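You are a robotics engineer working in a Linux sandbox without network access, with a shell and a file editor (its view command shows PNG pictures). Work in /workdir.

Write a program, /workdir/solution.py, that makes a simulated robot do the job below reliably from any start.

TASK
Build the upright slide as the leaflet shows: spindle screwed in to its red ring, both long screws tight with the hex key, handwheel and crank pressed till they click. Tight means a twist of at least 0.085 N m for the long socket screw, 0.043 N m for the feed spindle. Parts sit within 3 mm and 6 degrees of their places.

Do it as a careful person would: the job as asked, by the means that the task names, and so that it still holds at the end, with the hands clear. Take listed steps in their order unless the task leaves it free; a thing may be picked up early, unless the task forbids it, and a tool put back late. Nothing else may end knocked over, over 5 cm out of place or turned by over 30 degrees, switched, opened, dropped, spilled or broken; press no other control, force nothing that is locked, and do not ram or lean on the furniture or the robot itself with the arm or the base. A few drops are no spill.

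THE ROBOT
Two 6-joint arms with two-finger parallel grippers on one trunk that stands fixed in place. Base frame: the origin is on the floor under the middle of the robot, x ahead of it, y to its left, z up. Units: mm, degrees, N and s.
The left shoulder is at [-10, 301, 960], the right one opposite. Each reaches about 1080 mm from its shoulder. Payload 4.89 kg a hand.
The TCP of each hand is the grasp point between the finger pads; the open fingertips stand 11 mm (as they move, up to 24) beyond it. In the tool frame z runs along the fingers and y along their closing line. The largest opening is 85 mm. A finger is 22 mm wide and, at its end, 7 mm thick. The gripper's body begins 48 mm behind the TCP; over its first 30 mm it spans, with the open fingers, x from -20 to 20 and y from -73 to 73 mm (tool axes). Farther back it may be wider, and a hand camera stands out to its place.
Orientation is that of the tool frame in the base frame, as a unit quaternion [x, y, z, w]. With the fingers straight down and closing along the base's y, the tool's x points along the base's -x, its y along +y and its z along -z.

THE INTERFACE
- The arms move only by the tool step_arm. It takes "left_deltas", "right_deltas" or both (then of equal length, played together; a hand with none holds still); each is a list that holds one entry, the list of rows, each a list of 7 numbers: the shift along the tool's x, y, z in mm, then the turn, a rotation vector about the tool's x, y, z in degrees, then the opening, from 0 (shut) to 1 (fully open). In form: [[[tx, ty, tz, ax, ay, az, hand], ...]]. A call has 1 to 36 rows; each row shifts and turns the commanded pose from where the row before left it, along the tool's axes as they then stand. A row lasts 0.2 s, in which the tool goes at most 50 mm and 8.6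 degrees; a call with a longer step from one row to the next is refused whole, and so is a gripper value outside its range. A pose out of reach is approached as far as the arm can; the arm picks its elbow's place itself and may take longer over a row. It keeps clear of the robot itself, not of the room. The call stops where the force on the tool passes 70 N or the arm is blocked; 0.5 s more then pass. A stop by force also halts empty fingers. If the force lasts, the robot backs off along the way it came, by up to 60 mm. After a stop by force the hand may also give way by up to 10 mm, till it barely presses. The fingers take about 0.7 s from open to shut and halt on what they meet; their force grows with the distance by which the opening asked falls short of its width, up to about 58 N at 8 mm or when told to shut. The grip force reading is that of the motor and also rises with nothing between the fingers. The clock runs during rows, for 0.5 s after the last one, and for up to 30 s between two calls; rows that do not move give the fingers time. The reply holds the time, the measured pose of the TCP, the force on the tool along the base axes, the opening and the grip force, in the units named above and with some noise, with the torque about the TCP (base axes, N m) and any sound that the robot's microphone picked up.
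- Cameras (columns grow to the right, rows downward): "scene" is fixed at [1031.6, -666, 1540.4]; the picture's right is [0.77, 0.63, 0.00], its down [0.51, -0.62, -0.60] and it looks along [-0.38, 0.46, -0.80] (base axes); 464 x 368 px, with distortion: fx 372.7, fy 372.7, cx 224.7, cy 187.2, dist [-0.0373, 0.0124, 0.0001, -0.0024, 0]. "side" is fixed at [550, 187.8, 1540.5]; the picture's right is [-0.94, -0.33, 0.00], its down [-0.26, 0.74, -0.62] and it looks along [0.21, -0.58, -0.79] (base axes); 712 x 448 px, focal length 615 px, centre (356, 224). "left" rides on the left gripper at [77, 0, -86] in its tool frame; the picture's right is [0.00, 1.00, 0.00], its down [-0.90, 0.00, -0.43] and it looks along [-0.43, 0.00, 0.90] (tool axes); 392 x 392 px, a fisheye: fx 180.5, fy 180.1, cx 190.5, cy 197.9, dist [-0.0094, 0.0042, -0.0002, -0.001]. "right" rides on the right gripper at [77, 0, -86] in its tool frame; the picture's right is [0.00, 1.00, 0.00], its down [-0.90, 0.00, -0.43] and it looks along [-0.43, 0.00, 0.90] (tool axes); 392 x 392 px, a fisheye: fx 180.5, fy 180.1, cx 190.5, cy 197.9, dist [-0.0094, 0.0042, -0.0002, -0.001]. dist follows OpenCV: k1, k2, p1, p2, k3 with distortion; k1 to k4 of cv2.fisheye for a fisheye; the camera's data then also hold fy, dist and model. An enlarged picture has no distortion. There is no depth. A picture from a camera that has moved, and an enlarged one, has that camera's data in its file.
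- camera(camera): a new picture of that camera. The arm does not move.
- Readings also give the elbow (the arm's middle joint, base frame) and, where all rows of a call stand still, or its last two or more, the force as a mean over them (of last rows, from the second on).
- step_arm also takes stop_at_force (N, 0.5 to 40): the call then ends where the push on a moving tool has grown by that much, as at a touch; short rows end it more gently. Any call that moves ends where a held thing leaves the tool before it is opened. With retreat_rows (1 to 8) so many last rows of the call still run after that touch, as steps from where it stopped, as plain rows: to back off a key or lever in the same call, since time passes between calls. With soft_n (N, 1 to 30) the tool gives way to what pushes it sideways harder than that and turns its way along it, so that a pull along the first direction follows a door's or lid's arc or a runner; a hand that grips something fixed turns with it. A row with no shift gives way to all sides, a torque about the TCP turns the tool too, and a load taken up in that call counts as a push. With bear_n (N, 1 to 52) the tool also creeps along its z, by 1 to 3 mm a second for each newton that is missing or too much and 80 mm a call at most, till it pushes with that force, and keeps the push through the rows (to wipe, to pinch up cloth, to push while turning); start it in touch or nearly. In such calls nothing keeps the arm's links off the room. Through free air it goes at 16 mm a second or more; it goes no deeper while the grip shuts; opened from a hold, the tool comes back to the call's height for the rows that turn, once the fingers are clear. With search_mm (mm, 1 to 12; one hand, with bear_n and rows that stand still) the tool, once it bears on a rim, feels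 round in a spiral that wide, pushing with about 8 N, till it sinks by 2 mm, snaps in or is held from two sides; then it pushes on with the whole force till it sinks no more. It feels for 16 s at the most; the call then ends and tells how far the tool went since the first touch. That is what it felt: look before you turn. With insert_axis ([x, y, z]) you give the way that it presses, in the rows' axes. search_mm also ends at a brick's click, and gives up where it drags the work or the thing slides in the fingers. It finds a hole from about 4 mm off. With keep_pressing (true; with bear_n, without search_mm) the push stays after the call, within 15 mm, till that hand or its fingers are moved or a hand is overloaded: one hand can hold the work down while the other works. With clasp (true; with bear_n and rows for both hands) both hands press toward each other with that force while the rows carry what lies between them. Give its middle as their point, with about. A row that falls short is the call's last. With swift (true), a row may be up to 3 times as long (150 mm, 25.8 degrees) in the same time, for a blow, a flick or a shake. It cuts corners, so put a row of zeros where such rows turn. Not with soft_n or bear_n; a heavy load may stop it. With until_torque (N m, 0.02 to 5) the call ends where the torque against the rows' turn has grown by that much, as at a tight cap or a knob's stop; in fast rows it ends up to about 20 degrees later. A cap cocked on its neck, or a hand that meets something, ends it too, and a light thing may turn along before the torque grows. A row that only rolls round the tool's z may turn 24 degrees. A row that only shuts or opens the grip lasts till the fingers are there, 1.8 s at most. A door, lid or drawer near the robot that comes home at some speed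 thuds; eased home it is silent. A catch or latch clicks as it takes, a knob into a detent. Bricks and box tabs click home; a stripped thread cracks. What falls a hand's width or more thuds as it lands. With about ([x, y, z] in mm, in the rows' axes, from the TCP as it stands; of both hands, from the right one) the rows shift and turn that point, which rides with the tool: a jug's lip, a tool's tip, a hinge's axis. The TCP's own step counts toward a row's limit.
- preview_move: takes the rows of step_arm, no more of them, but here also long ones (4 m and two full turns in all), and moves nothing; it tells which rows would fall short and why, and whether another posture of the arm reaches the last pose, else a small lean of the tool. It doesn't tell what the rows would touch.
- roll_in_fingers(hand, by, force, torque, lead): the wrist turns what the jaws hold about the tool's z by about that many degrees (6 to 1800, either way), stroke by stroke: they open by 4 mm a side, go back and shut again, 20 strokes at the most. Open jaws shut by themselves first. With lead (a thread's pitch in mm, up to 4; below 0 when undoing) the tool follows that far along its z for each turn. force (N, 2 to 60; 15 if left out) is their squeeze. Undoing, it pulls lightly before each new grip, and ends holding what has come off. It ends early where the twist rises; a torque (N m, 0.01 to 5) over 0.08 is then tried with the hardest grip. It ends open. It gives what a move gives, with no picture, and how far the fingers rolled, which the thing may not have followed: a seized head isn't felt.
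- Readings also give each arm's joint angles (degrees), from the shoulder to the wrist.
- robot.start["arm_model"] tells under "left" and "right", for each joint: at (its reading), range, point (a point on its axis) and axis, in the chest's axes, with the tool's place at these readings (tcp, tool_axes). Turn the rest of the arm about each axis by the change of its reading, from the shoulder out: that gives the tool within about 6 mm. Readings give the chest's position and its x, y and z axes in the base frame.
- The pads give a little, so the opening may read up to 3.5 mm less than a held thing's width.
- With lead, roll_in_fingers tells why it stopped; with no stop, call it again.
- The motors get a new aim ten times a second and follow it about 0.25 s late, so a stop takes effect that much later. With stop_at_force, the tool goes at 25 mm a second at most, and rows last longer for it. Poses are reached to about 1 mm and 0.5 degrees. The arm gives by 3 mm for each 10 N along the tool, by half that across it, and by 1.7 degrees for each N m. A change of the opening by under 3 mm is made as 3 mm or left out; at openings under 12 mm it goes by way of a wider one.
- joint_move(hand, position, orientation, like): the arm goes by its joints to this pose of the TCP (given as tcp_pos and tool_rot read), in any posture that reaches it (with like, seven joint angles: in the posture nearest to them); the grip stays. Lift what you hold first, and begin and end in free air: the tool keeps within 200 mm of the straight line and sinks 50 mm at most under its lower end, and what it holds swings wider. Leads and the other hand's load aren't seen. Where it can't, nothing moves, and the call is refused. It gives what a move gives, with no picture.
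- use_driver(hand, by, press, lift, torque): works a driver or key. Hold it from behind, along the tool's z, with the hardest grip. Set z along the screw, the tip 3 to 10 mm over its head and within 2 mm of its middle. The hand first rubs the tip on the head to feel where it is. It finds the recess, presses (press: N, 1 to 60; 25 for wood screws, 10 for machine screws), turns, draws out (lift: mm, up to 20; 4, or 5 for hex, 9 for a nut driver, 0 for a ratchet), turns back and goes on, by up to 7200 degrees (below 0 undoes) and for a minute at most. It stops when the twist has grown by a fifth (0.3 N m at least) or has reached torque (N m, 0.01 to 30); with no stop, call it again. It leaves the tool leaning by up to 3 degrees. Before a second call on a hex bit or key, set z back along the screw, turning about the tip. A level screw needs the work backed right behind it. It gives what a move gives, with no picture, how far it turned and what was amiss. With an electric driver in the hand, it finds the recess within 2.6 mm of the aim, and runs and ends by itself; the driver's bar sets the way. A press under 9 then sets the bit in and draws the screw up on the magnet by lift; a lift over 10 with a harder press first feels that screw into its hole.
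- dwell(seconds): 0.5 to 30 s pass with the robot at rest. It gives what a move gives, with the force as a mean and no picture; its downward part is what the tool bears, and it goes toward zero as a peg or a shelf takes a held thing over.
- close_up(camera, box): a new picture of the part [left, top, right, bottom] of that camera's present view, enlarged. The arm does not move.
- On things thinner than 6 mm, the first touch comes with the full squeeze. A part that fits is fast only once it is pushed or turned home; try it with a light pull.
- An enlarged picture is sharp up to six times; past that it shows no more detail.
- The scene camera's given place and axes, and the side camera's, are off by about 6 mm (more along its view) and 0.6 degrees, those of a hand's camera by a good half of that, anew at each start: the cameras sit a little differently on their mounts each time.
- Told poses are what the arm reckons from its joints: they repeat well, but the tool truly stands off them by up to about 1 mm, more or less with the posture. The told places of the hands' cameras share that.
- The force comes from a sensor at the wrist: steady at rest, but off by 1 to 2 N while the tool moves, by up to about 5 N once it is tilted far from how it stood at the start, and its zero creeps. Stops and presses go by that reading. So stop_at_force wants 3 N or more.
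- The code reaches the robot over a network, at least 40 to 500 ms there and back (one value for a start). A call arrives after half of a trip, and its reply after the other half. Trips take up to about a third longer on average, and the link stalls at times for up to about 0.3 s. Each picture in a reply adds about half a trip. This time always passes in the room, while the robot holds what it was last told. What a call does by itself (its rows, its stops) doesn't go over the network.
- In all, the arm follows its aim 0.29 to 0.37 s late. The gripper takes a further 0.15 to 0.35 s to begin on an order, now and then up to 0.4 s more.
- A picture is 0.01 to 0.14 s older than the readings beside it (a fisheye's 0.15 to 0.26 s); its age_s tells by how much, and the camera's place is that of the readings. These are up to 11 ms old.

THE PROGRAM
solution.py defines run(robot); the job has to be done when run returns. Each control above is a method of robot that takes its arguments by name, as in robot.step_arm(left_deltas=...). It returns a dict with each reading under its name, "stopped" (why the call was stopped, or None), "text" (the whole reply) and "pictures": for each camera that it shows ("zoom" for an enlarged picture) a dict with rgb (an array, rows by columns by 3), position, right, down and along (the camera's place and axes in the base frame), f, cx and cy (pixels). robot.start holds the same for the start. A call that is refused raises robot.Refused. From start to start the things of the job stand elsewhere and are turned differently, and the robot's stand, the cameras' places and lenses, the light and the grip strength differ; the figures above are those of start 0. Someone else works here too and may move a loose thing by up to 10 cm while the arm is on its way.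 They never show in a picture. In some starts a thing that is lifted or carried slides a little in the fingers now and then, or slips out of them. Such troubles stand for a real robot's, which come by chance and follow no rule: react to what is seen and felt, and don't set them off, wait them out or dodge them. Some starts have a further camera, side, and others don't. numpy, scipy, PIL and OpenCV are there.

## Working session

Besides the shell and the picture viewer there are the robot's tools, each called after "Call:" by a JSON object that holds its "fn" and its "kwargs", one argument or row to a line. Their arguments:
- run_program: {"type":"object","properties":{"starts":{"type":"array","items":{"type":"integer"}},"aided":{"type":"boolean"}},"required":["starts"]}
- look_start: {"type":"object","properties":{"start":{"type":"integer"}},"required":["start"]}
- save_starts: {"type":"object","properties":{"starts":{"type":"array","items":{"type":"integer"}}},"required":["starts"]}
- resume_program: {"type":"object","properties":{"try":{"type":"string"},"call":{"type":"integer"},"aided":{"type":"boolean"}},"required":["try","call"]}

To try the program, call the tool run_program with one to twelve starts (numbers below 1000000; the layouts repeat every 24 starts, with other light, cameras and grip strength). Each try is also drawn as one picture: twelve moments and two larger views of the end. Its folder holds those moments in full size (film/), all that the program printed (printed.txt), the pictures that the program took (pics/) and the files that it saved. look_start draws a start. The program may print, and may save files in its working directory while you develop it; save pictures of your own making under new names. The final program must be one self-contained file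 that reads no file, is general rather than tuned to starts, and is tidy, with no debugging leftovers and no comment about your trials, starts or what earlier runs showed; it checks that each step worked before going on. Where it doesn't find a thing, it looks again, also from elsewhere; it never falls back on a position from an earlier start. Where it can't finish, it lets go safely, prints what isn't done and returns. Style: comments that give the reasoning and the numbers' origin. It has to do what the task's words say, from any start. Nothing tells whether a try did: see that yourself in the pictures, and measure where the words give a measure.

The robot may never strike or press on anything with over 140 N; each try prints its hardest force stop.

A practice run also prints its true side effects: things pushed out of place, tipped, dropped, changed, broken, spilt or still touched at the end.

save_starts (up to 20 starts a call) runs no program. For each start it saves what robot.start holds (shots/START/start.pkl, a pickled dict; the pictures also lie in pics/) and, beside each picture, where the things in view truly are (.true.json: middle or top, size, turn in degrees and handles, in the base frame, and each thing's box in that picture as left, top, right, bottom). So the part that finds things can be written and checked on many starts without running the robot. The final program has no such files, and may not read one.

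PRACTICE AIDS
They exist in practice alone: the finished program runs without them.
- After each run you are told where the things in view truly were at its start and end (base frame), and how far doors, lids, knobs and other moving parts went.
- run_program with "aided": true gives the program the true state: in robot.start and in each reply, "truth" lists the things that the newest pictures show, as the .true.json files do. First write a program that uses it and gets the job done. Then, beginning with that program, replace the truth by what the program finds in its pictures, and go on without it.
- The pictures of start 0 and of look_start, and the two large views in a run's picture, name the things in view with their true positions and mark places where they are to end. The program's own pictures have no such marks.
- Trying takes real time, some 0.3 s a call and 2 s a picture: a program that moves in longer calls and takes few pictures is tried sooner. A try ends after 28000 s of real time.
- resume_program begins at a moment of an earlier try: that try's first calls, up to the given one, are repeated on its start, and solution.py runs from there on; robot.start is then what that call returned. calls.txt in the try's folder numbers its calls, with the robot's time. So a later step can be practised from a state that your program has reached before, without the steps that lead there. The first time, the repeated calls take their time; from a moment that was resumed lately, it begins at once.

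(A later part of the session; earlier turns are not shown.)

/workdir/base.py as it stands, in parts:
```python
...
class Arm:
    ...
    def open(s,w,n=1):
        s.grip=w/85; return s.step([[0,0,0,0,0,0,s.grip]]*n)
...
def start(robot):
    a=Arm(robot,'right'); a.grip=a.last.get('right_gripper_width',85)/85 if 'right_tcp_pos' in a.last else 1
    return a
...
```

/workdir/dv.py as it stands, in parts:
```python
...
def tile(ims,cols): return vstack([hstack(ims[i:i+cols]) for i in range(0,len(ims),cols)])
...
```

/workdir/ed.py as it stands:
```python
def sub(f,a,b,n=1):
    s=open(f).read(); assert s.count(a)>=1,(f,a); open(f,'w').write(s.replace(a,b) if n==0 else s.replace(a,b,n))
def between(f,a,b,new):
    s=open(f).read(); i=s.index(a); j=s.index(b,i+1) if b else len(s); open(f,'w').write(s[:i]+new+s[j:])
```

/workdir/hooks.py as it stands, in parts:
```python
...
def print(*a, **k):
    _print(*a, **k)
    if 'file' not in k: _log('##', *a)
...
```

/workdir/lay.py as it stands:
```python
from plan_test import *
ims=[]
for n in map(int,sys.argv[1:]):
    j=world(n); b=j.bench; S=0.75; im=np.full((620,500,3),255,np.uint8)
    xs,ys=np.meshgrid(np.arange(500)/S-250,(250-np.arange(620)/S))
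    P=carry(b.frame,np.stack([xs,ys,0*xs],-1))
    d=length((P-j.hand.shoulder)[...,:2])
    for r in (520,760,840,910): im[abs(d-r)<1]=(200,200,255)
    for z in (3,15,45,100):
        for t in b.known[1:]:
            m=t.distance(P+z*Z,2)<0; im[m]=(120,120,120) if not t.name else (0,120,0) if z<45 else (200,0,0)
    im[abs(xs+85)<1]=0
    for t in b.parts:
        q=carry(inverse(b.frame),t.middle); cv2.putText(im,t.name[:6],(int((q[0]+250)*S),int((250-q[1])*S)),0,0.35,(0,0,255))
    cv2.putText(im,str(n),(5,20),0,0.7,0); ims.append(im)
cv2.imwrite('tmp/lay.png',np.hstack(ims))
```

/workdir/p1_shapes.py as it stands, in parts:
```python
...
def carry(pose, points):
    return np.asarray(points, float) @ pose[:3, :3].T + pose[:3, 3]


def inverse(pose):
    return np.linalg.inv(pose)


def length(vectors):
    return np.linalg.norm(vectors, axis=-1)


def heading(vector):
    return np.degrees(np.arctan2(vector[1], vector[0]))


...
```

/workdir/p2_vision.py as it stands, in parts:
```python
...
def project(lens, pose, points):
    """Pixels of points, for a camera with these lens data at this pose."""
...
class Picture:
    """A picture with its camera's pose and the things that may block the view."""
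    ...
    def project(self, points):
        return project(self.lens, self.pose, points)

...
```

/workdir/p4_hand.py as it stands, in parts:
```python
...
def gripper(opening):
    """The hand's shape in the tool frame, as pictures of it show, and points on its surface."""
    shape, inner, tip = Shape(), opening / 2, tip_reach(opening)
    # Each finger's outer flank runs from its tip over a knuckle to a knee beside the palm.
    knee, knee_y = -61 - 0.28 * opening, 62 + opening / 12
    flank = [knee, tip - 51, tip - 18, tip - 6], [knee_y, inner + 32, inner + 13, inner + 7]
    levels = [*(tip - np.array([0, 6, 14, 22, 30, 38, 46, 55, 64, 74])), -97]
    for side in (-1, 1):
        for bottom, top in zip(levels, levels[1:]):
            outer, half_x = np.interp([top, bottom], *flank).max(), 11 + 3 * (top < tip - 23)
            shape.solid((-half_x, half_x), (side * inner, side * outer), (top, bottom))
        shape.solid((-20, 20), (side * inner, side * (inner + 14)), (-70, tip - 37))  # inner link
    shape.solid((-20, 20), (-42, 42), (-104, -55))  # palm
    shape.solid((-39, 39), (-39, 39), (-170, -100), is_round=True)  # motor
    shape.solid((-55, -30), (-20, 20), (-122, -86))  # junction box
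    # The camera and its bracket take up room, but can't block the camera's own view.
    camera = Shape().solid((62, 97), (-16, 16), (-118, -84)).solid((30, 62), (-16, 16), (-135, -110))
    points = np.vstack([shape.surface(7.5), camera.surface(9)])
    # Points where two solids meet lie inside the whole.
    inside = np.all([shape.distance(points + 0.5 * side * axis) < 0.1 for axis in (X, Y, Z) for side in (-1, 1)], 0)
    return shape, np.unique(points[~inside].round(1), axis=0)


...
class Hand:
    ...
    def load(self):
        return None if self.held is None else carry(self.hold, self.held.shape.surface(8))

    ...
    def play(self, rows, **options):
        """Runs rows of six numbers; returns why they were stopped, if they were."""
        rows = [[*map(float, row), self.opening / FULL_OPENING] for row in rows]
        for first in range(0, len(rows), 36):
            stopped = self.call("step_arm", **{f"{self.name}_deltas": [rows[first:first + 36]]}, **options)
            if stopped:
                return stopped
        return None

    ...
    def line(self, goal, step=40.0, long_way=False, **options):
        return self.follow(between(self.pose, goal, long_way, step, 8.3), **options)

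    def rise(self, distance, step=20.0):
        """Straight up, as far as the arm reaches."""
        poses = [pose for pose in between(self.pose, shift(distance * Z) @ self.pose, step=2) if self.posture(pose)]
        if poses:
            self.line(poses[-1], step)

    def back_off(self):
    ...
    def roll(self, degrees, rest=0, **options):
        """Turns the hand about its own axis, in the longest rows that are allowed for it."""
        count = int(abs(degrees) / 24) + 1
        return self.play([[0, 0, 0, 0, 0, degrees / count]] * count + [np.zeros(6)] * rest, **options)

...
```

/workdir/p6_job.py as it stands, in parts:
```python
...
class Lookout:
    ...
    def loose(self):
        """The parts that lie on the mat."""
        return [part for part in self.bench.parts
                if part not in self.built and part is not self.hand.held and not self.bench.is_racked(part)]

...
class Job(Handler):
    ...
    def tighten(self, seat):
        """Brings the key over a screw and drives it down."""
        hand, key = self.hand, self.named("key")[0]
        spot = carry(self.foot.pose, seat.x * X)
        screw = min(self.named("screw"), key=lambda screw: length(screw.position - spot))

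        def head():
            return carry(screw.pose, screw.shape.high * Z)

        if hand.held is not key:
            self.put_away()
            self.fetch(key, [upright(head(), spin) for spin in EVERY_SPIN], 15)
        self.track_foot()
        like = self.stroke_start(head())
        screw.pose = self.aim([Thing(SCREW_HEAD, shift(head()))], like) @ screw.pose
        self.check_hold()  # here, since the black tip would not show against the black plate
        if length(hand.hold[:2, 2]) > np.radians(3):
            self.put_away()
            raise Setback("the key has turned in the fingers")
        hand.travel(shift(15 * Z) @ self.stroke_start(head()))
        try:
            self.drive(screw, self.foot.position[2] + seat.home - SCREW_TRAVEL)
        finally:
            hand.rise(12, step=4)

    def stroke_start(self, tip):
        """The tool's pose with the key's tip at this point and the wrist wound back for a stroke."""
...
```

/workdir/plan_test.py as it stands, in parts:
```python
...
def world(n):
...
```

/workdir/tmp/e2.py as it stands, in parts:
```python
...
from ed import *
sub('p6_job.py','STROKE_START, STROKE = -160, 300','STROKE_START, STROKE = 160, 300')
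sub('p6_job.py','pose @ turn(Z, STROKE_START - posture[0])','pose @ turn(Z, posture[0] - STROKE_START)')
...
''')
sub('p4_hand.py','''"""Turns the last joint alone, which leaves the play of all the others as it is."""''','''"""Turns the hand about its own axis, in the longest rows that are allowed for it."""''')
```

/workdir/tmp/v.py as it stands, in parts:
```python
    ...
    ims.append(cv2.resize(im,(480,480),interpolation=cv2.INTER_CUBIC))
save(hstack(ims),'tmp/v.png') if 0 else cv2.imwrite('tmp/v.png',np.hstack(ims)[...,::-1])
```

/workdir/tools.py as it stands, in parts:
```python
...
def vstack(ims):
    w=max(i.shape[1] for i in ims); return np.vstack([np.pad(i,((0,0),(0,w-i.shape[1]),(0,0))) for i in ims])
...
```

```bash
cd /workdir; cut -c1-260 runs/028_start0/log.txt | sed -e "s/step_arm //" -e "s/'about': \[[^]]*\], //"
```

```text
[ 756.3|  3] look tilt 0 dist 250 f 411 cpu 0.3
[ 756.3|  3]   match1 track_foot foot q0.97 [ 0.09 -0.06 -0.03] [ 834.31 -300.27  739.44] truth slide foot [ 0.69 -0.73  0.56] tilt 0
[ 764.8|  7] look tilt 0 dist 140 f 826 cpu 0.5
[ 764.8|  7]   match2 aim face q0.81 [1.25 0.15] [ 848.42 -279.85  875.44] 
[ 764.8|  8]   match3 measure_hold key q0.95 [-0.01 -0.21 -0.03  0.01 -0.56 -0.02] [ 771.18 -252.08  821.06] truth blue hex key [-0.23 -0.14  0.54] tilt 1
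[ 764.8|  8]   match4 measure_hold key q0.95 [-0.01 -0.21 -0.03  0.06 -0.67  0.11] [ 771.16 -252.07  820.94] truth blue hex key [-0.17 -0.16  0.67] tilt 1
[ 764.8|  8] measure_hold (True, '[ -0.02   0.32 101.94] z[-0. -0. -1.] yaw -90') cpu 0.3
[ 770.1| 11]   settle [  0.39   0.75 -11.02] 0.40 [-0.31  0.05  0.08] 0.40
[ 771.9| 12]     {'stop_at_force': 4, 'soft_n': 1.5} [848.7, -279.4, 976.9] F [0.3, 0.2, 0.7] T [-0.06, -0.03, 0.05] w 67.9 stopped in row 6 (right hand): the force on the tool changed by as muc
[ 775.8| 13]     {'bear_n': 6, 'soft_n': 2, 'until_torque': 0.105} [848.3, -279.9, 974.9] F [0.8, -0.8, 5.5] T [-0.09, 0.11, 0.0] w 67.9 
[ 785.4| 18]   settle [ 1.54  0.66 -2.96] 0.74 [-0.34 -0.73  0.25] 0.43 [-0.24 -0.83 -0.35] 0.43 [ 0.46 -0.13 -0.35] 0.43
[ 787.2| 19]     {'stop_at_force': 4, 'soft_n': 1.5} [847.9, -279.7, 975.2] F [0.3, -0.4, 1.1] T [-0.05, 0.14, 0.02] w 67.9 stopped in row 7 (right hand): the force on the tool changed by as muc
[ 790.9| 20]     {'bear_n': 6, 'soft_n': 2, 'until_torque': 0.105} [848.1, -279.9, 971.8] F [0.2, 0.6, 4.0] T [-0.05, 0.04, 0.01] w 67.9 
[ 797.2| 23]   settle [ 0.64 -0.07 -0.99] 0.43 [0.14 0.33 0.01] 0.43
[ 799.4| 24]     {'stop_at_force': 4, 'soft_n': 1.5} [848.4, -279.3, 972.0] F [0.0, 0.0, 0.5] T [0.01, -0.06, 0.01] w 67.9 stopped in row 9 (right hand): the force on the tool changed by as muc
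[ 803.3| 25]     {'bear_n': 6, 'soft_n': 2, 'until_torque': 0.105} [848.7, -279.2, 970.7] F [0.6, -0.1, 5.1] T [-0.11, 0.02, 0.01] w 67.9 
[ 814.6| 31]   settle [0.78 0.46 0.06] 0.94 [ 0.7  -0.1  -0.02] 0.42 [ 0.6  -0.2   0.08] 0.42 [ 0.5  -0.1  -0.82] 0.42 [-0.6   0.1   0.48] 0.42
[ 816.8| 32]     {'stop_at_force': 4, 'soft_n': 1.5} [848.2, -280.1, 970.8] F [0.8, 0.2, 0.9] T [-0.11, 0.13, 0.02] w 67.9 stopped in row 9 (right hand): the force on the tool changed by as muc
[ 820.5| 33]     {'bear_n': 6, 'soft_n': 2, 'until_torque': 0.105} [848.0, -280.1, 969.8] F [0.9, -0.9, 6.2] T [-0.09, 0.05, 0.02] w 67.9 
[ 826.8| 36]   settle [0.34 0.49 0.04] 0.69 [ 0.1  -0.13 -0.15] 0.16
[ 829.1| 37]     {'stop_at_force': 4, 'soft_n': 1.5} [848.0, -280.0, 970.1] F [1.0, -0.6, 1.1] T [0.01, 0.09, 0.02] w 67.9 stopped in row 9 (right hand): the force on the tool changed by as muc
[ 832.8| 38]     {'bear_n': 6, 'soft_n': 2, 'until_torque': 0.105} [847.8, -280.0, 969.3] F [0.4, -0.6, 5.6] T [-0.09, 0.05, 0.0] w 67.9 
[ 842.4| 43]   settle [ 0.5  -0.36  0.01] 0.27 [-0.26  0.84  0.21] 0.37 [ 0.54 -0.06  0.31] 0.37 [0.24 0.44 0.01] 0.37
[ 844.5| 44]     {'stop_at_force': 4, 'soft_n': 1.5} [847.8, -279.5, 969.2] F [0.2, 0.4, 1.1] T [0.01, 0.08, 0.02] w 67.9 stopped in row 8 (right hand): the force on the tool changed by as muc
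[ 848.2| 45]     {'bear_n': 6, 'soft_n': 2, 'until_torque': 0.105} [848.2, -280.1, 968.3] F [0.0, 0.5, 4.2] T [-0.07, 0.06, 0.04] w 67.9 
[ 854.4| 48]   settle [ 0.43 -0.46 -0.92] 0.36 [0.13 0.1  0.58] 0.37
[ 856.5| 49]     {'stop_at_force': 4, 'soft_n': 1.5} [848.0, -279.3, 968.3] F [0.2, 0.6, 1.6] T [-0.08, 0.04, 0.04] w 67.9 stopped in row 8 (right hand): the force on the tool changed by as muc
[ 860.5| 50]     {'bear_n': 6, 'soft_n': 2, 'until_torque': 0.105} [847.9, -280.0, 967.9] F [0.5, 0.0, 0.8] T [-0.02, 0.06, 0.01] w 67.9 stopped in row 13 (right hand): the torq
[ 865.2| 53] attempt ('=======', 'tighten', [('screw', -24.0)], True) cpu 1.8
[ 869.7| 57] look tilt 0 dist 250 f 458 cpu 0.2
[ 869.7| 57]   match5 track_foot foot q0.86 [-2.75  4.48  6.04] [ 838.79 -294.22  739.44] truth slide foot [0.21 0.22 0.56] tilt 0
[ 879.9| 60] look tilt 1 dist 140 f 832 cpu 0.3
[ 879.9| 60]   match6 aim face q0.82 [0.51 0.19] [ 825.48 -313.66  875.44] 
[ 879.9| 61]   match7 measure_hold key q0.94 [ 0.07 -0.13  0.02 -0.03 -0.6  -0.01] [ 749.89 -283.    821.65] truth blue hex key [-0.27 -0.11  0.95] tilt 0
[ 879.9| 61]   match8 measure_hold key q0.97 [ 0.06 -0.15 -0.01  0.03 -0.78  0.22] [ 749.81 -282.97  821.42] truth blue hex key [-0.14 -0.18  1.18] tilt 0
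[ 879.9| 61] measure_hold (True, '[ -0.13   0.25 101.95] z[ 0. -0. -1.] yaw -90') cpu 0.4
[ 886.9| 65]   settle [  0.1   -0.8  -10.32] 0.39 [-0.4   1.   -0.32] 0.39 [ 0.2   0.1  -0.02] 0.39
[ 888.8| 66]     {'stop_at_force': 4, 'soft_n': 1.5} [825.4, -313.5, 975.7] F [-0.2, 0.6, 0.5] T [-0.04, 0.08, 0.04] w 67.9 stopped in row 7 (right hand): the force on the tool changed by as muc
[ 892.5| 67]     {'bear_n': 6, 'soft_n': 2, 'until_torque': 0.105} [825.4, -313.5, 972.4] F [-0.1, 0.8, 3.9] T [-0.13, 0.11, 0.03] w 67.9 
[ 900.5| 71]   settle [ 0.06  0.22 -0.76] 0.76 [ 0.01 -0.18 -0.05] 0.64 [-0.22 -0.14  0.25] 0.38
[ 902.7| 72]     {'stop_at_force': 4, 'soft_n': 1.5} [824.8, -312.8, 972.3] F [1.1, 0.3, 0.9] T [-0.04, 0.06, 0.0] w 67.9 stopped in row 9 (right hand): the force on the tool changed by as muc
[ 906.4| 73]     {'bear_n': 6, 'soft_n': 2, 'until_torque': 0.105} [824.7, -312.9, 971.7] F [0.6, 0.6, 4.3] T [-0.07, 0.16, 0.03] w 67.9 
[ 910.8| 75]   settle [-0.16  0.14 -0.88] 0.49
[ 913.2| 76]     {'stop_at_force': 4, 'soft_n': 1.5} [825.4, -312.7, 971.7] F [0.9, 0.8, 0.2] T [-0.15, 0.0, 0.02] w 67.9 stopped in row 10 (right hand): the force on the tool changed by as mu
[ 916.9| 77]     {'bear_n': 6, 'soft_n': 2, 'until_torque': 0.105} [825.5, -312.5, 970.8] F [0.1, 0.4, 5.9] T [-0.13, 0.03, 0.02] w 67.9 
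[ 921.4| 79]   settle [ 0.04  0.4  -0.02] 0.58
[ 923.6| 80]     {'stop_at_force': 4, 'soft_n': 1.5} [825.0, -312.9, 970.7] F [0.6, 0.3, 1.4] T [-0.01, 0.01, 0.02] w 67.9 stopped in row 9 (right hand): the force on the tool changed by as muc
[ 927.5| 81]     {'bear_n': 6, 'soft_n': 2, 'until_torque': 0.105} [825.2, -313.0, 969.7] F [0.6, 0.0, 4.7] T [-0.08, 0.06, 0.0] w 67.9 
[ 932.0| 83]   settle [0.46 0.12 0.25] 0.27
[ 934.2| 84]     {'stop_at_force': 4, 'soft_n': 1.5} [825.5, -313.1, 970.2] F [0.6, 0.1, 0.4] T [-0.02, -0.06, 0.02] w 67.9 stopped in row 9 (right hand): the force on the tool changed by as muc
[ 937.9| 85]     {'bear_n': 6, 'soft_n': 2, 'until_torque': 0.105} [826.1, -313.2, 969.1] F [0.5, 0.8, 6.6] T [-0.03, -0.03, 0.01] w 67.9 
[ 944.1| 88]   settle [ 1.42  0.63 -0.1 ] 1.14 [-0.34 -0.28 -0.58] 0.19
[ 946.3| 89]     {'stop_at_force': 4, 'soft_n': 1.5} [825.4, -312.8, 969.2] F [0.5, 0.2, 0.5] T [-0.09, 0.02, 0.0] w 67.9 stopped in row 9 (right hand): the force on the tool changed by as muc
[ 950.0| 90]     {'bear_n': 6, 'soft_n': 2, 'until_torque': 0.105} [825.5, -313.2, 968.3] F [-0.4, 0.8, 5.5] T [-0.15, 0.13, 0.03] w 67.9 
[ 954.5| 92]   settle [-0.08 -0.14 -0.42] 0.26
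[ 956.8| 93]     {'stop_at_force': 4, 'soft_n': 1.5} [825.3, -313.1, 968.2] F [0.7, 0.5, 0.8] T [-0.1, 0.07, 0.03] w 67.9 stopped in row 9 (right hand): the force on the tool changed by as muc
[ 960.2| 94]     {'bear_n': 6, 'soft_n': 2, 'until_torque': 0.105} [825.6, -313.6, 967.7] F [-0.7, 0.8, 0.5] T [-0.13, -0.1, -0.19] w 67.9 stopped in row 13 (right hand): the tor
[ 966.7| 98] attempt ('=======', 'tighten', [('screw', 24.0)], True) cpu 1.5
[ 973.6|102] look tilt 0 dist 180 f 827 cpu 0.5
[ 973.6|102]   match9 aim face q0.99 [-0.26  0.55] [ 775.24 -121.05  775.44] 
[ 977.7|106]   match10 measure_hold key q0.92 [ 0.08 -0.1   0.04 -0.44 -0.25  0.04] [ 775.6  -121.38  787.4 ] truth blue hex key [-0.24 -0.68  1.2 ] tilt 0
[ 977.7|106]   match11 measure_hold key q0.94 [ 0.13 -0.1   0.05  0.27 -1.86  1.75] [ 775.99 -121.38  785.69] truth blue hex key [-1.28 -0.67  2.91] tilt 0
[ 977.7|106] measure_hold (True, '[ -0.48   0.22 102.  ] z[ 0.01 -0.   -1.  ] yaw -90') cpu 0.3
[ 981.6|108]   settle [-0.44  0.24 -8.96] 0.48 [-0.64 -0.36  0.24] 0.48 [-0.04  0.04 -0.66] 0.48
[ 987.4|109]     {'stop_at_force': 8, 'soft_n': 3} [775.4, -121.0, 845.3] F [1.0, -0.1, 1.5] T [-0.06, 0.01, 0.01] w 67.9 stopped in row 27 (right hand): the force on the tool changed by as mu
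[ 987.4|109] lower_onto ('miss', array([ 0.64, -0.14, -0.14])) cpu 0.4
[ 990.3|111] attempt ('=======', 'return_key', [], True) cpu 1.0
[ 996.0|115] look tilt 0 dist 160 f 832 cpu 0.4
[ 996.0|115]   match12 inspect collar q0.95 [-0.14 -0.42] [ 651.86 -507.42  739.44] truth graduated collar [ 0.14 -0.58  0.66] tilt 0
[1002.0|118]   settle [  0.06   0.18 -14.45] 0.20 [ 0.16  0.28 -0.45] 0.20
[1004.9|119]     {'stop_at_force': 6} [651.8, -507.7, 763.6] F [0.2, 0.0, 0.5] T [-0.02, 0.02, 0.02] w 40.3 
[1007.8|121] pick ('collar', '[ 651.86 -507.42  764.05] z[ 0.  0. -1.] yaw -0', 40, 'w', 25.2, 'hold', '[-0.01  0.   24.26] z[-0. -0. -1.] yaw -0') cpu 0.0
[1014.4|125] look tilt 0 dist 251 f 461 cpu 0.8
[1014.4|125]   match13 track_foot foot q0.87 [-3.18 -4.8  -5.06] [ 833.99 -299.29  739.44] truth slide foot [ 0.01 -0.71  0.56] tilt 0
[1016.4|127] look tilt 0 dist 140 f 823 cpu 0.2
[1016.4|127]   match14 aim face q0.76 [-0.54 -1.09] [ 833.45 -300.38  885.44] 
[1018.6|129]   match15 measure_hold collar q0.91 [-0.09  0.06 -0.6  -0.35  0.01] [ 833.5  -300.48  897.73] truth graduated collar [-0.45 -0.48  1.37] tilt 0
[1018.6|129]   match16 measure_hold collar q0.91 [-0.03  0.05 -0.82 -0.55  0.25] [ 833.71 -300.41  897.49] truth graduated collar [-0.65 -0.55  1.61] tilt 0
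[1018.6|129] measure_hold (True, '[-0.42  0.07 24.27] z[ 0.01 -0.   -1.  ] yaw -0') cpu 0.7
[1021.1|130]   settle [-0.06  0.1  -9.29] 0.63 [ 0.02  0.28 -0.09] 0.23
[1025.9|131]     {'stop_at_force': 8, 'soft_n': 3} [833.5, -300.3, 887.2] F [0.3, 0.5, 1.1] T [-0.06, 0.06, 0.05] w 25.2 stopped in row 21 (right hand): the force on the tool changed by as mu
[1025.9|131] lower_onto ('miss', array([ 0.28,  0.22, -0.51])) cpu 0.7
[1028.7|133] attempt ('=======', 'fit', [('collar', 0)], True) cpu 3.1
[1033.3|137] look tilt 0 dist 160 f 516 cpu 0.3
[1033.3|137]   match17 inspect handwheel q0.99 [1.   0.42] [ 710.   -439.58  739.44] truth slide handwheel [ 0.   -0.42  0.56] tilt 0
[1033.3|137]   match18 inspect handwheel q0.99 [-0.03] [ 710.   -439.58  739.44] truth slide handwheel [ 0.   -0.42  0.56] tilt 0
[1043.8|143]   settle [ -0.4    0.32 -15.31] 0.18 [-0.3  -0.68  0.49] 0.14 [-0.5  -0.18 -0.11] 0.18 [-0.3  -0.18 -0.41] 0.18
[1046.8|144]     {'stop_at_force': 6} [710.3, -439.6, 761.0] F [0.6, 0.6, 0.2] T [-0.1, 0.11, 0.03] w 67.9 
[1050.4|146] pick ('handwheel', '[ 710.   -439.58  761.19] z[ 0.  0. -1.] yaw 20', 68, 'w', 53.6, 'hold', '[ 0.19  0.   21.76] z[ 0. -0. -1.] yaw -67') cpu 0.0
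[1056.7|149] look tilt 0 dist 251 f 430 cpu 0.3
[1056.7|149]   match19 track_foot foot q0.95 [ 0.15  0.21 -0.92] [ 834.2  -300.21  739.44] truth slide foot [-0.2   0.21  0.56] tilt 0
[1058.7|151] look tilt 0 dist 141 f 832 cpu 0.1
[1058.7|151]   match20 aim face q1.00 [-0.15 -0.31] [ 834.04 -300.52  875.44] 
[1060.9|153]   match21 measure_hold handwheel q0.96 [ 0.02 -0.   -0.45  0.03 -0.16] [ 833.65 -300.74  897.1 ] truth slide handwheel [ 0.27 -0.29  0.9 ] tilt 1
[1060.9|153]   match22 measure_hold handwheel q0.95 [-0.03  0.03  0.    0.44 -0.7 ] [ 834.11 -300.9   897.64] truth slide handwheel [-0.13 -0.15  0.36] tilt 1
[1060.9|153] measure_hold (True, '[ 0.15 -0.01 21.6 ] z[ 0.01 -0.   -1.  ] yaw -67') cpu 0.6
[1063.3|154]   settle [ 0.37  0.2  -8.66] 0.53 [-0.18  0.09 -0.46] 0.19
[1066.3|155]     {'stop_at_force': 8, 'soft_n': 3} [834.0, -300.5, 898.9] F [0.8, -0.1, 0.0] T [0.01, 0.08, 0.03] w 53.6 stopped in row 12 (right hand): the force on the tool changed by as mu
[1066.3|155] lower_onto ('miss', array([ 0.32,  0.01, -0.34])) cpu 0.6
[1069.1|157] attempt ('=======', 'fit', [('handwheel', 0)], True) cpu 2.4
[1072.7|159]   settle [ 0.14 -0.02 -0.06] 0.26
[1076.1|160]     {'stop_at_force': 5} [834.0, -300.5, 916.4] F [0.7, 0.4, 0.9] T [-0.08, 0.09, 0.03] w 0.0 stopped in row 14 (right hand): the force on the tool changed by as mu
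[1076.1|160] touch -0.14000000000010004 cpu 0.1
[1078.8|161]     {'bear_n': 25} [834.5, -300.5, 915.9] F [-3.7, -0.1, 25.9] T [-0.08, 0.34, 0.04] w 0.0 
[1081.5|162]     {'bear_n': 38} [834.3, -300.4, 914.8] F [-5.6, -0.8, 36.8] T [0.0, 0.45, 0.02] w 0.0  heard: snap
[1082.9|163] attempt ('=======', 'press', [], True) cpu 0.1
[1088.7|167] look tilt 0 dist 160 f 827 cpu 0.3
[1088.7|167]   match23 inspect crank q0.89 [0.44 0.51 0.54] [ 597.34 -172.78  745.78] truth crank handle [ 0.49 -0.54  0.22] tilt 90
[1088.7|167]   match24 inspect face q0.62 [ 0.08  5.63 -2.94] [ 632.74 -195.72  745.78] 
[1095.5|171]   settle [ -0.04  -0.34 -14.93] 0.16 [ 0.16 -0.14 -0.23] 0.16
[1098.5|172]     {'stop_at_force': 6} [623.2, -188.9, 765.7] F [-0.1, 1.0, 1.0] T [-0.16, -0.1, 0.08] w 26.7 
[1101.5|174] pick ('crank', '[ 622.96 -189.14  766.17] z[-0.29  0.18 -0.94] yaw 147', 27, 'w', 12.8, 'hold', '[-21.69  -0.    29.19] z[ 0.94 -0.   -0.34] yaw 180') cpu 0.0
[1112.4|178] look tilt 0 dist 250 f 438 cpu 0.4
[1112.4|178]   match25 track_foot foot q0.86 [-0.33 -0.33  0.6 ] [ 833.87 -299.61  739.44] truth slide foot [ 0.13 -0.39  0.56] tilt 0
[1114.9|180] look tilt 0 dist 140 f 1028 cpu 0.2
[1114.9|180]   match26 aim face q0.95 [ 0.34 -0.95] [ 822.38 -315.42  892.44] 
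[1119.8|182]   match27 measure_hold crank q0.98 [ 0.05  0.02  0.07  0.22 -0.12  0.01] [ 822.23 -314.96  903.71] truth crank handle [-0.26  0.97  2.29] tilt 1
[1119.8|182]   match28 measure_hold crank q0.92 [-0.12 -0.04  0.   -0.86 -0.97  1.38] [ 822.08 -314.52  902.44] truth crank handle [0.07 0.23 3.57] tilt 1
[1119.8|182] measure_hold (True, '[-21.78   0.05  29.3 ] z[ 0.94  0.   -0.35] yaw 180') cpu 0.6
[1122.2|183]   settle [ 0.16 -0.52 -8.3 ] 0.19 [-0.1   0.31 -0.58] 0.10
[1124.9|184]     {'stop_at_force': 8, 'soft_n': 3} [829.1, -334.4, 915.0] F [-2.4, 1.2, 2.0] T [-0.04, -0.21, -0.29] w 12.8 stopped in row 11 (right hand): the force on the tool changed by as mu
[1124.9|184] lower_onto ('miss', array([-0.56, -0.36, -0.98])) cpu 0.6
[1127.8|186] attempt ('=======', 'fit', [('crank', 19.0)], True) cpu 2.4
[1133.5|189]   settle [-0.42 -0.12 -0.96] 0.15
[1137.0|190]     {'stop_at_force': 5} [823.2, -314.9, 944.4] F [0.6, 0.8, 2.3] T [-0.1, 0.05, 0.02] w 0.0 stopped in row 15 (right hand): the force on the tool changed by as mu
[1137.0|190] touch 0.05999999999994543 cpu 0.0
[1139.8|191]     {'bear_n': 25} [823.9, -315.2, 942.8] F [0.6, -0.2, 24.5] T [-0.03, 0.17, 0.01] w 0.0  heard: snap
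[1141.2|192] attempt ('=======', 'press', [], True) cpu 0.1
[1141.2|192] attempt ('=======', 'return_key', [], True) cpu 0.0
[1143.1|193] attempt ('=======', 'clear_hands', [], True) cpu 0.0
```

View /workdir/runs/028_start0/film.png

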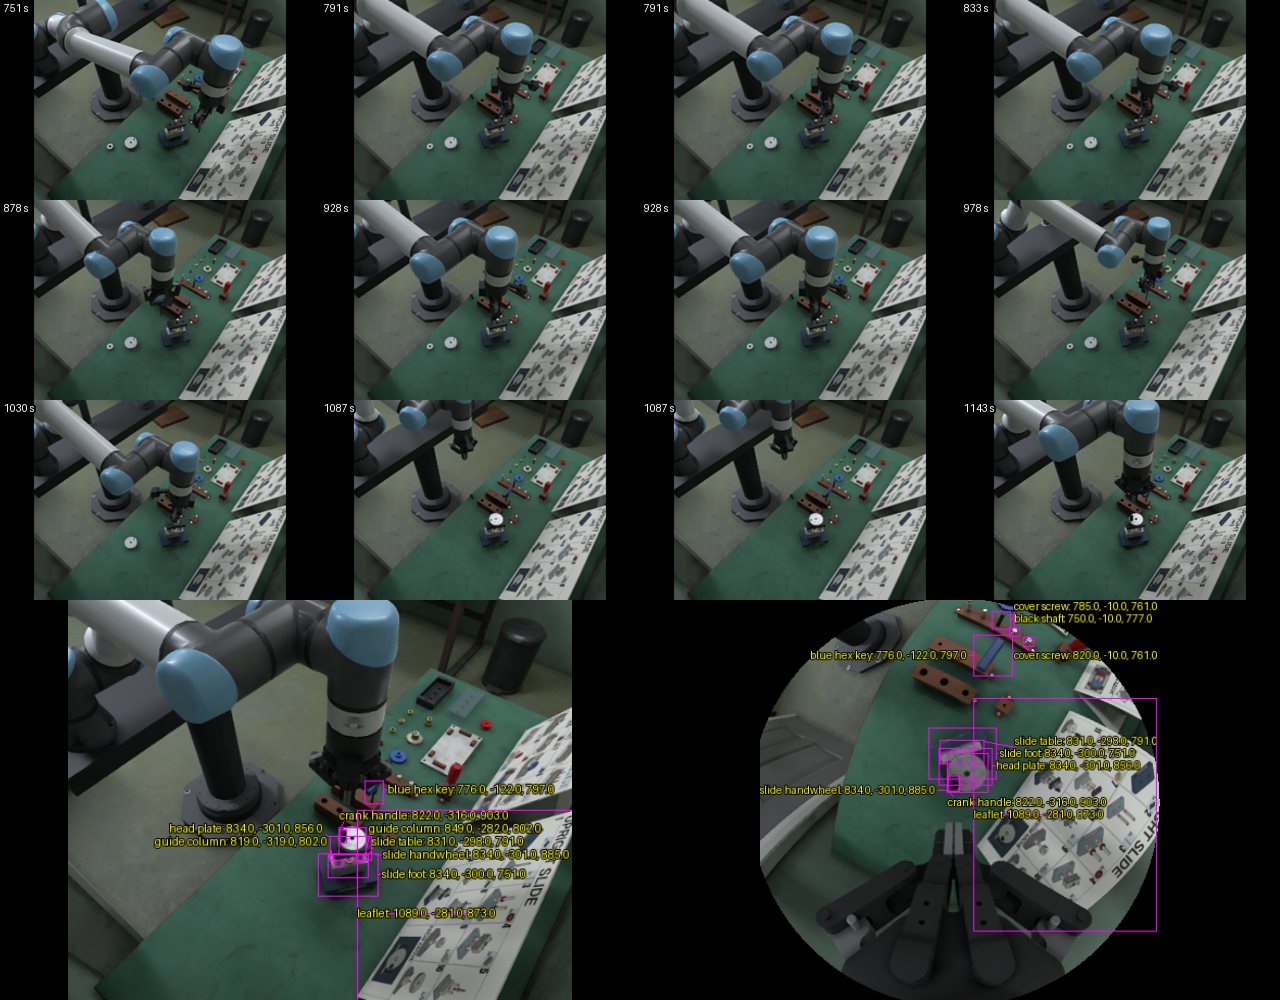

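```bash
cd /workdir; sed -n 382,394p runs/028_start0/calls.txt; ls runs/028_start0/film runs/028_start0/pics | head -40
```

```text
382 854.4 s step_arm
383 856.5 s step_arm
384 860.5 s step_arm
385 862.0 s step_arm
386 863.5 s step_arm
387 865.2 s step_arm
388 866.3 s step_arm
389 867.8 s step_arm
390 869.7 s step_arm
391 869.8 s close_up
392 878.2 s step_arm
393 879.9 s step_arm
394 880.0 s close_up
runs/028_start0/film:
00_751s.png
01_791s.png
02_791s.png
03_833s.png
04_878s.png
05_928s.png
06_928s.png
07_978s.png
08_1030s.png
09_1087s.png
10_1087s.png
11_1143s.png

runs/028_start0/pics:
384_zoom.json
384_zoom.png
388_zoom.json
388_zoom.png
389_zoom.json
389_zoom.png
440_zoom.json
440_zoom.png
444_zoom.json
444_zoom.png
445_zoom.json
445_zoom.png
487_zoom.json
487_zoom.png
492_zoom.json
492_zoom.png
501_zoom.json
501_zoom.png
511_zoom.json
511_zoom.png
513_zoom.json
513_zoom.png
515_zoom.json
515_zoom.png
524_zoom.json
```

```bash
cd /workdir; python3 - <<'E'
from ed import *
sub('p6_job.py','''        finally:
            hand.rise(12, step=4)
''','''        finally:
            hand.roll(-5)  # under twist the key might bind in the socket and lift the slide
            hand.rise(12, step=4, stop_at_force=20)
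''')
sub('p4_hand.py','''    def rise(self, distance, step=20.0):''','''    def rise(self, distance, step=20.0, **options):''')
sub('p4_hand.py','''            self.line(poses[-1], step)
''','''            self.line(poses[-1], step, **options)
''')
E
python3 lay.py 5 9 12; cp tmp/lay.png tmp/lay1.png; python3 lay.py 15 18 21; python3 -c "
import cv2,numpy as np
cv2.imwrite('tmp/lay.png',np.vstack([cv2.imread('tmp/lay1.png'),cv2.imread('tmp/lay.png')]))"
```

```text
(no output)
```

View /workdir/tmp/lay.png

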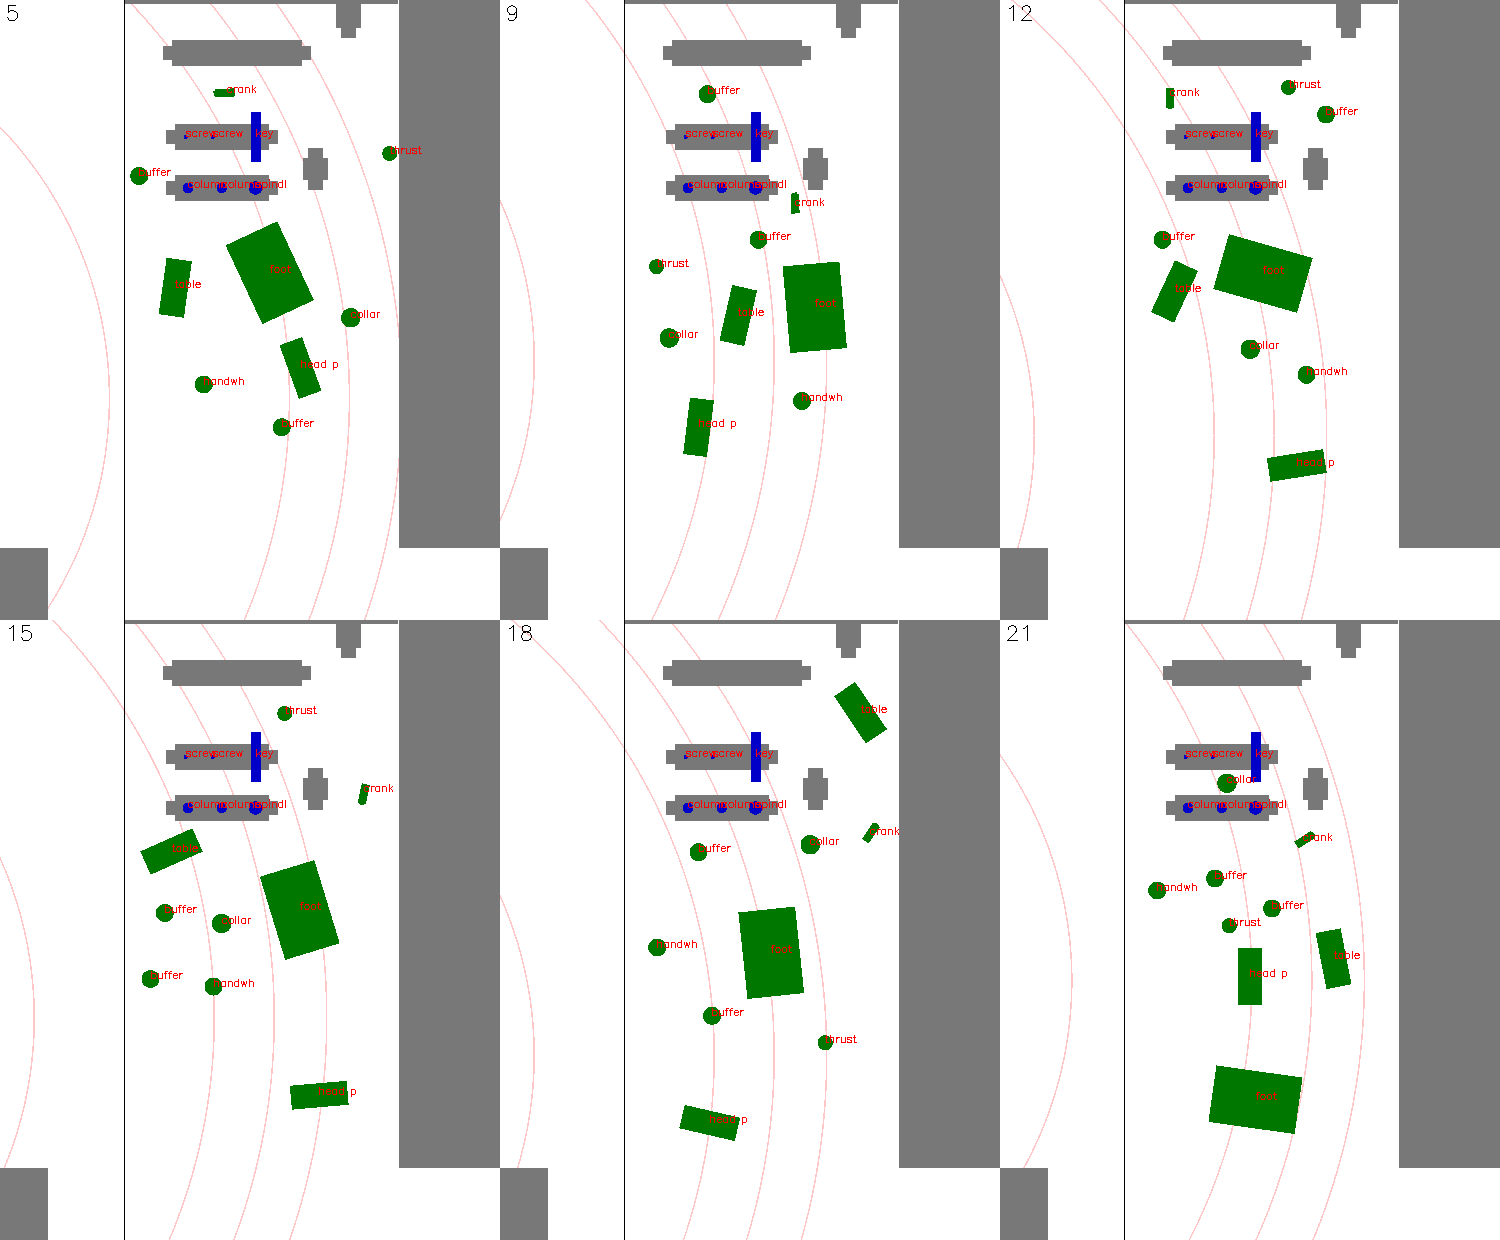

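```bash
cd /workdir; python3 - <<'E'
from plan_test import *
for n in range(24):
    j=world(n); h=j.hand; out=[]
    for p in j.loose():
        d=[length((p.middle-x.shoulder)[:2]) for x in (h,h.other)]
        if d[0]>885 or p.name=='foot': out.append(f"{p.name}{carry(inverse(j.bench.frame),p.middle)[:2]} {d[0]:.0f}/{d[1]:.0f}")
    print(n,h.name,f"cols {length((j.bench.frame[:3,3]-h.other.shoulder)[:2]):.0f}",*out,sep=' | ')
E
```

```text
0 | right | cols 874 | foot[ 151. -110.] 785/1059
1 | right | cols 846 | foot[ 139. -196.] 825/1078
2 | right | cols 877 | collar[ 201. -123.] 890/1111 | foot[  63. -130.] 753/1010 | thrust ring[263. -98.] 956/1146
3 | right | cols 839 | foot[ 145. -169.] 778/1060
4 | right | cols 846 | collar[165. -40.] 889/1004 | buffer ring[245.  93.] 1013/1010 | foot[ 136. -209.] 820/1084
5 | right | cols 839 | foot[ 109. -113.] 753/996 | thrust ring[269.  46.] 951/1031
6 | right | cols 877 | buffer ring[171. 141.] 945/944 | foot[ 159. -131.] 847/1083 | thrust ring[239. -63.] 939/1106
7 | right | cols 877 | foot[ 161. -143.] 847/1092 | thrust ring[238.  28.] 964/1057
8 | right | cols 886 | buffer ring[192. 134.] 1028/991 | foot[  -1. -248.] 729/1048 | table[ 210. -103.] 962/1118
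9 | right | cols 948 | crank[143. -24.] 892/1075 | foot[ 169. -159.] 897/1179
10 | left | cols 986 | foot[ 116. -175.] 659/1063
11 | right | cols 886 | collar[260. -79.] 1016/1148 | buffer ring[ 264. -138.] 1007/1182 | foot[ 132. -128.] 880/1068
12 | right | cols 886 | buffer ring[184.  98.] 1005/998 | foot[ 100. -114.] 853/1034 | handwheel[ 158. -249.] 887/1164 | thrust ring[134. 134.] 976/938
13 | right | cols 839 | crank[227.  32.] 908/1002 | buffer ring[184. 118.] 902/922 | foot[ 181. -169.] 814/1087
14 | right | cols 839 | foot[ 141. -237.] 767/1105
15 | right | cols 916 | crank[235.  22.] 1006/1101 | head plate[ 175. -383.] 906/1304 | foot[ 149. -136.] 886/1117 | thrust ring[129. 126.] 946/958
16 | right | cols 873 | foot[ 122. -173.] 749/1082
17 | right | cols 807 | foot[195. -76.] 859/1008 | thrust ring[189. 106.] 924/909
18 | right | cols 886 | crank[242. -36.] 1011/1111 | collar[163. -49.] 931/1049 | foot[ 111. -193.] 847/1092 | table[230. 127.] 1059/1029 | thrust ring[ 183. -313.] 908/1226
19 | right | cols 807 | crank[186. 124.] 930/898 | foot[ 147. -291.] 773/1113
20 | left | cols 986 | foot[ 144. -229.] 718/1086
21 | right | cols 910 | foot[  90. -389.] 781/1258
22 | right | cols 807 | foot[  72. -121.] 728/940 | thrust ring[235. -52.] 904/1027
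23 | right | cols 807 | buffer ring[156. 138.] 910/865 | foot[ 144. -194.] 781/1043
```

```bash
cd /workdir; python3 - <<'E'
from plan_test import *
np.set_printoptions(precision=1)
seen=0
for n in range(24):
    j=world(n); Fi=inverse(j.bench.frame); S=set()
    for f in glob.glob(f'shots/{n}/pics/*.true.json'):
        for t in json.load(open(f))['things']:
            if 'leaf' in t['name'] or 'stand' in t['name']:
                S.add(str((t['name'],carry(Fi,t['centre']).round().tolist(),t['size'],round(t['yaw']-heading(j.bench.frame[:3,0])),t['tilt'],t.get('foot_top_z'))))
    print(n,*S)
E
```

```text
0
1
2
3
4
5
6
7
8
9
10
11
12
13
14
15
16
17
18
19
20
21
22
23
```

View /workdir/start0/pics/000_side.png

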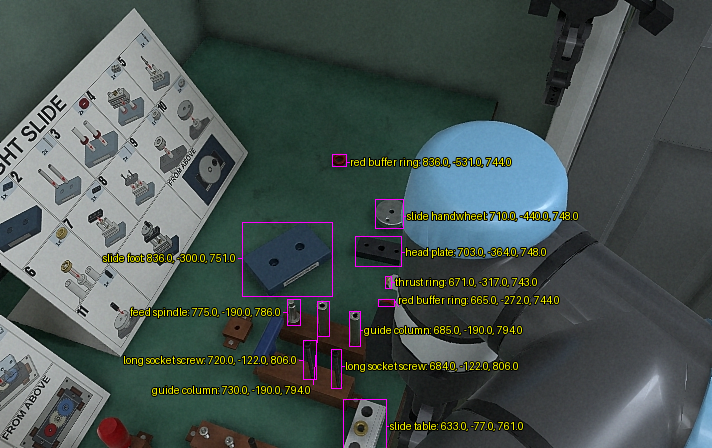

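```bash
cd /workdir; python3 - <<'E'
from plan_test import *
ims=[]
for n in range(24):
    j=world(n); P=j.robot.start['pictures']
    if 'side' not in P or n not in (0,2,5,8,11,12,13,15,18,20,21,4): continue
    pic=Picture(P['side']); im=gam(np.asarray(P['side']['rgb']),0.7).copy()
    for x,c in ((280,(255,0,0)),(300,(255,255,0)),(320,(0,255,255))):
        q=pic.project(carry(j.bench.frame,[[x,y,0] for y in range(-500,400,25)]))
        for p in q: cv2.circle(im,tuple(p.round().astype(int)),1,c,-1)
    cv2.putText(im,str(n),(5,20),0,0.7,(255,0,0),2); ims.append(im)
print(len(ims))
cv2.imwrite('tmp/v.png',tile(ims[:6],2)[...,::-1])
E
```

```text
12
```

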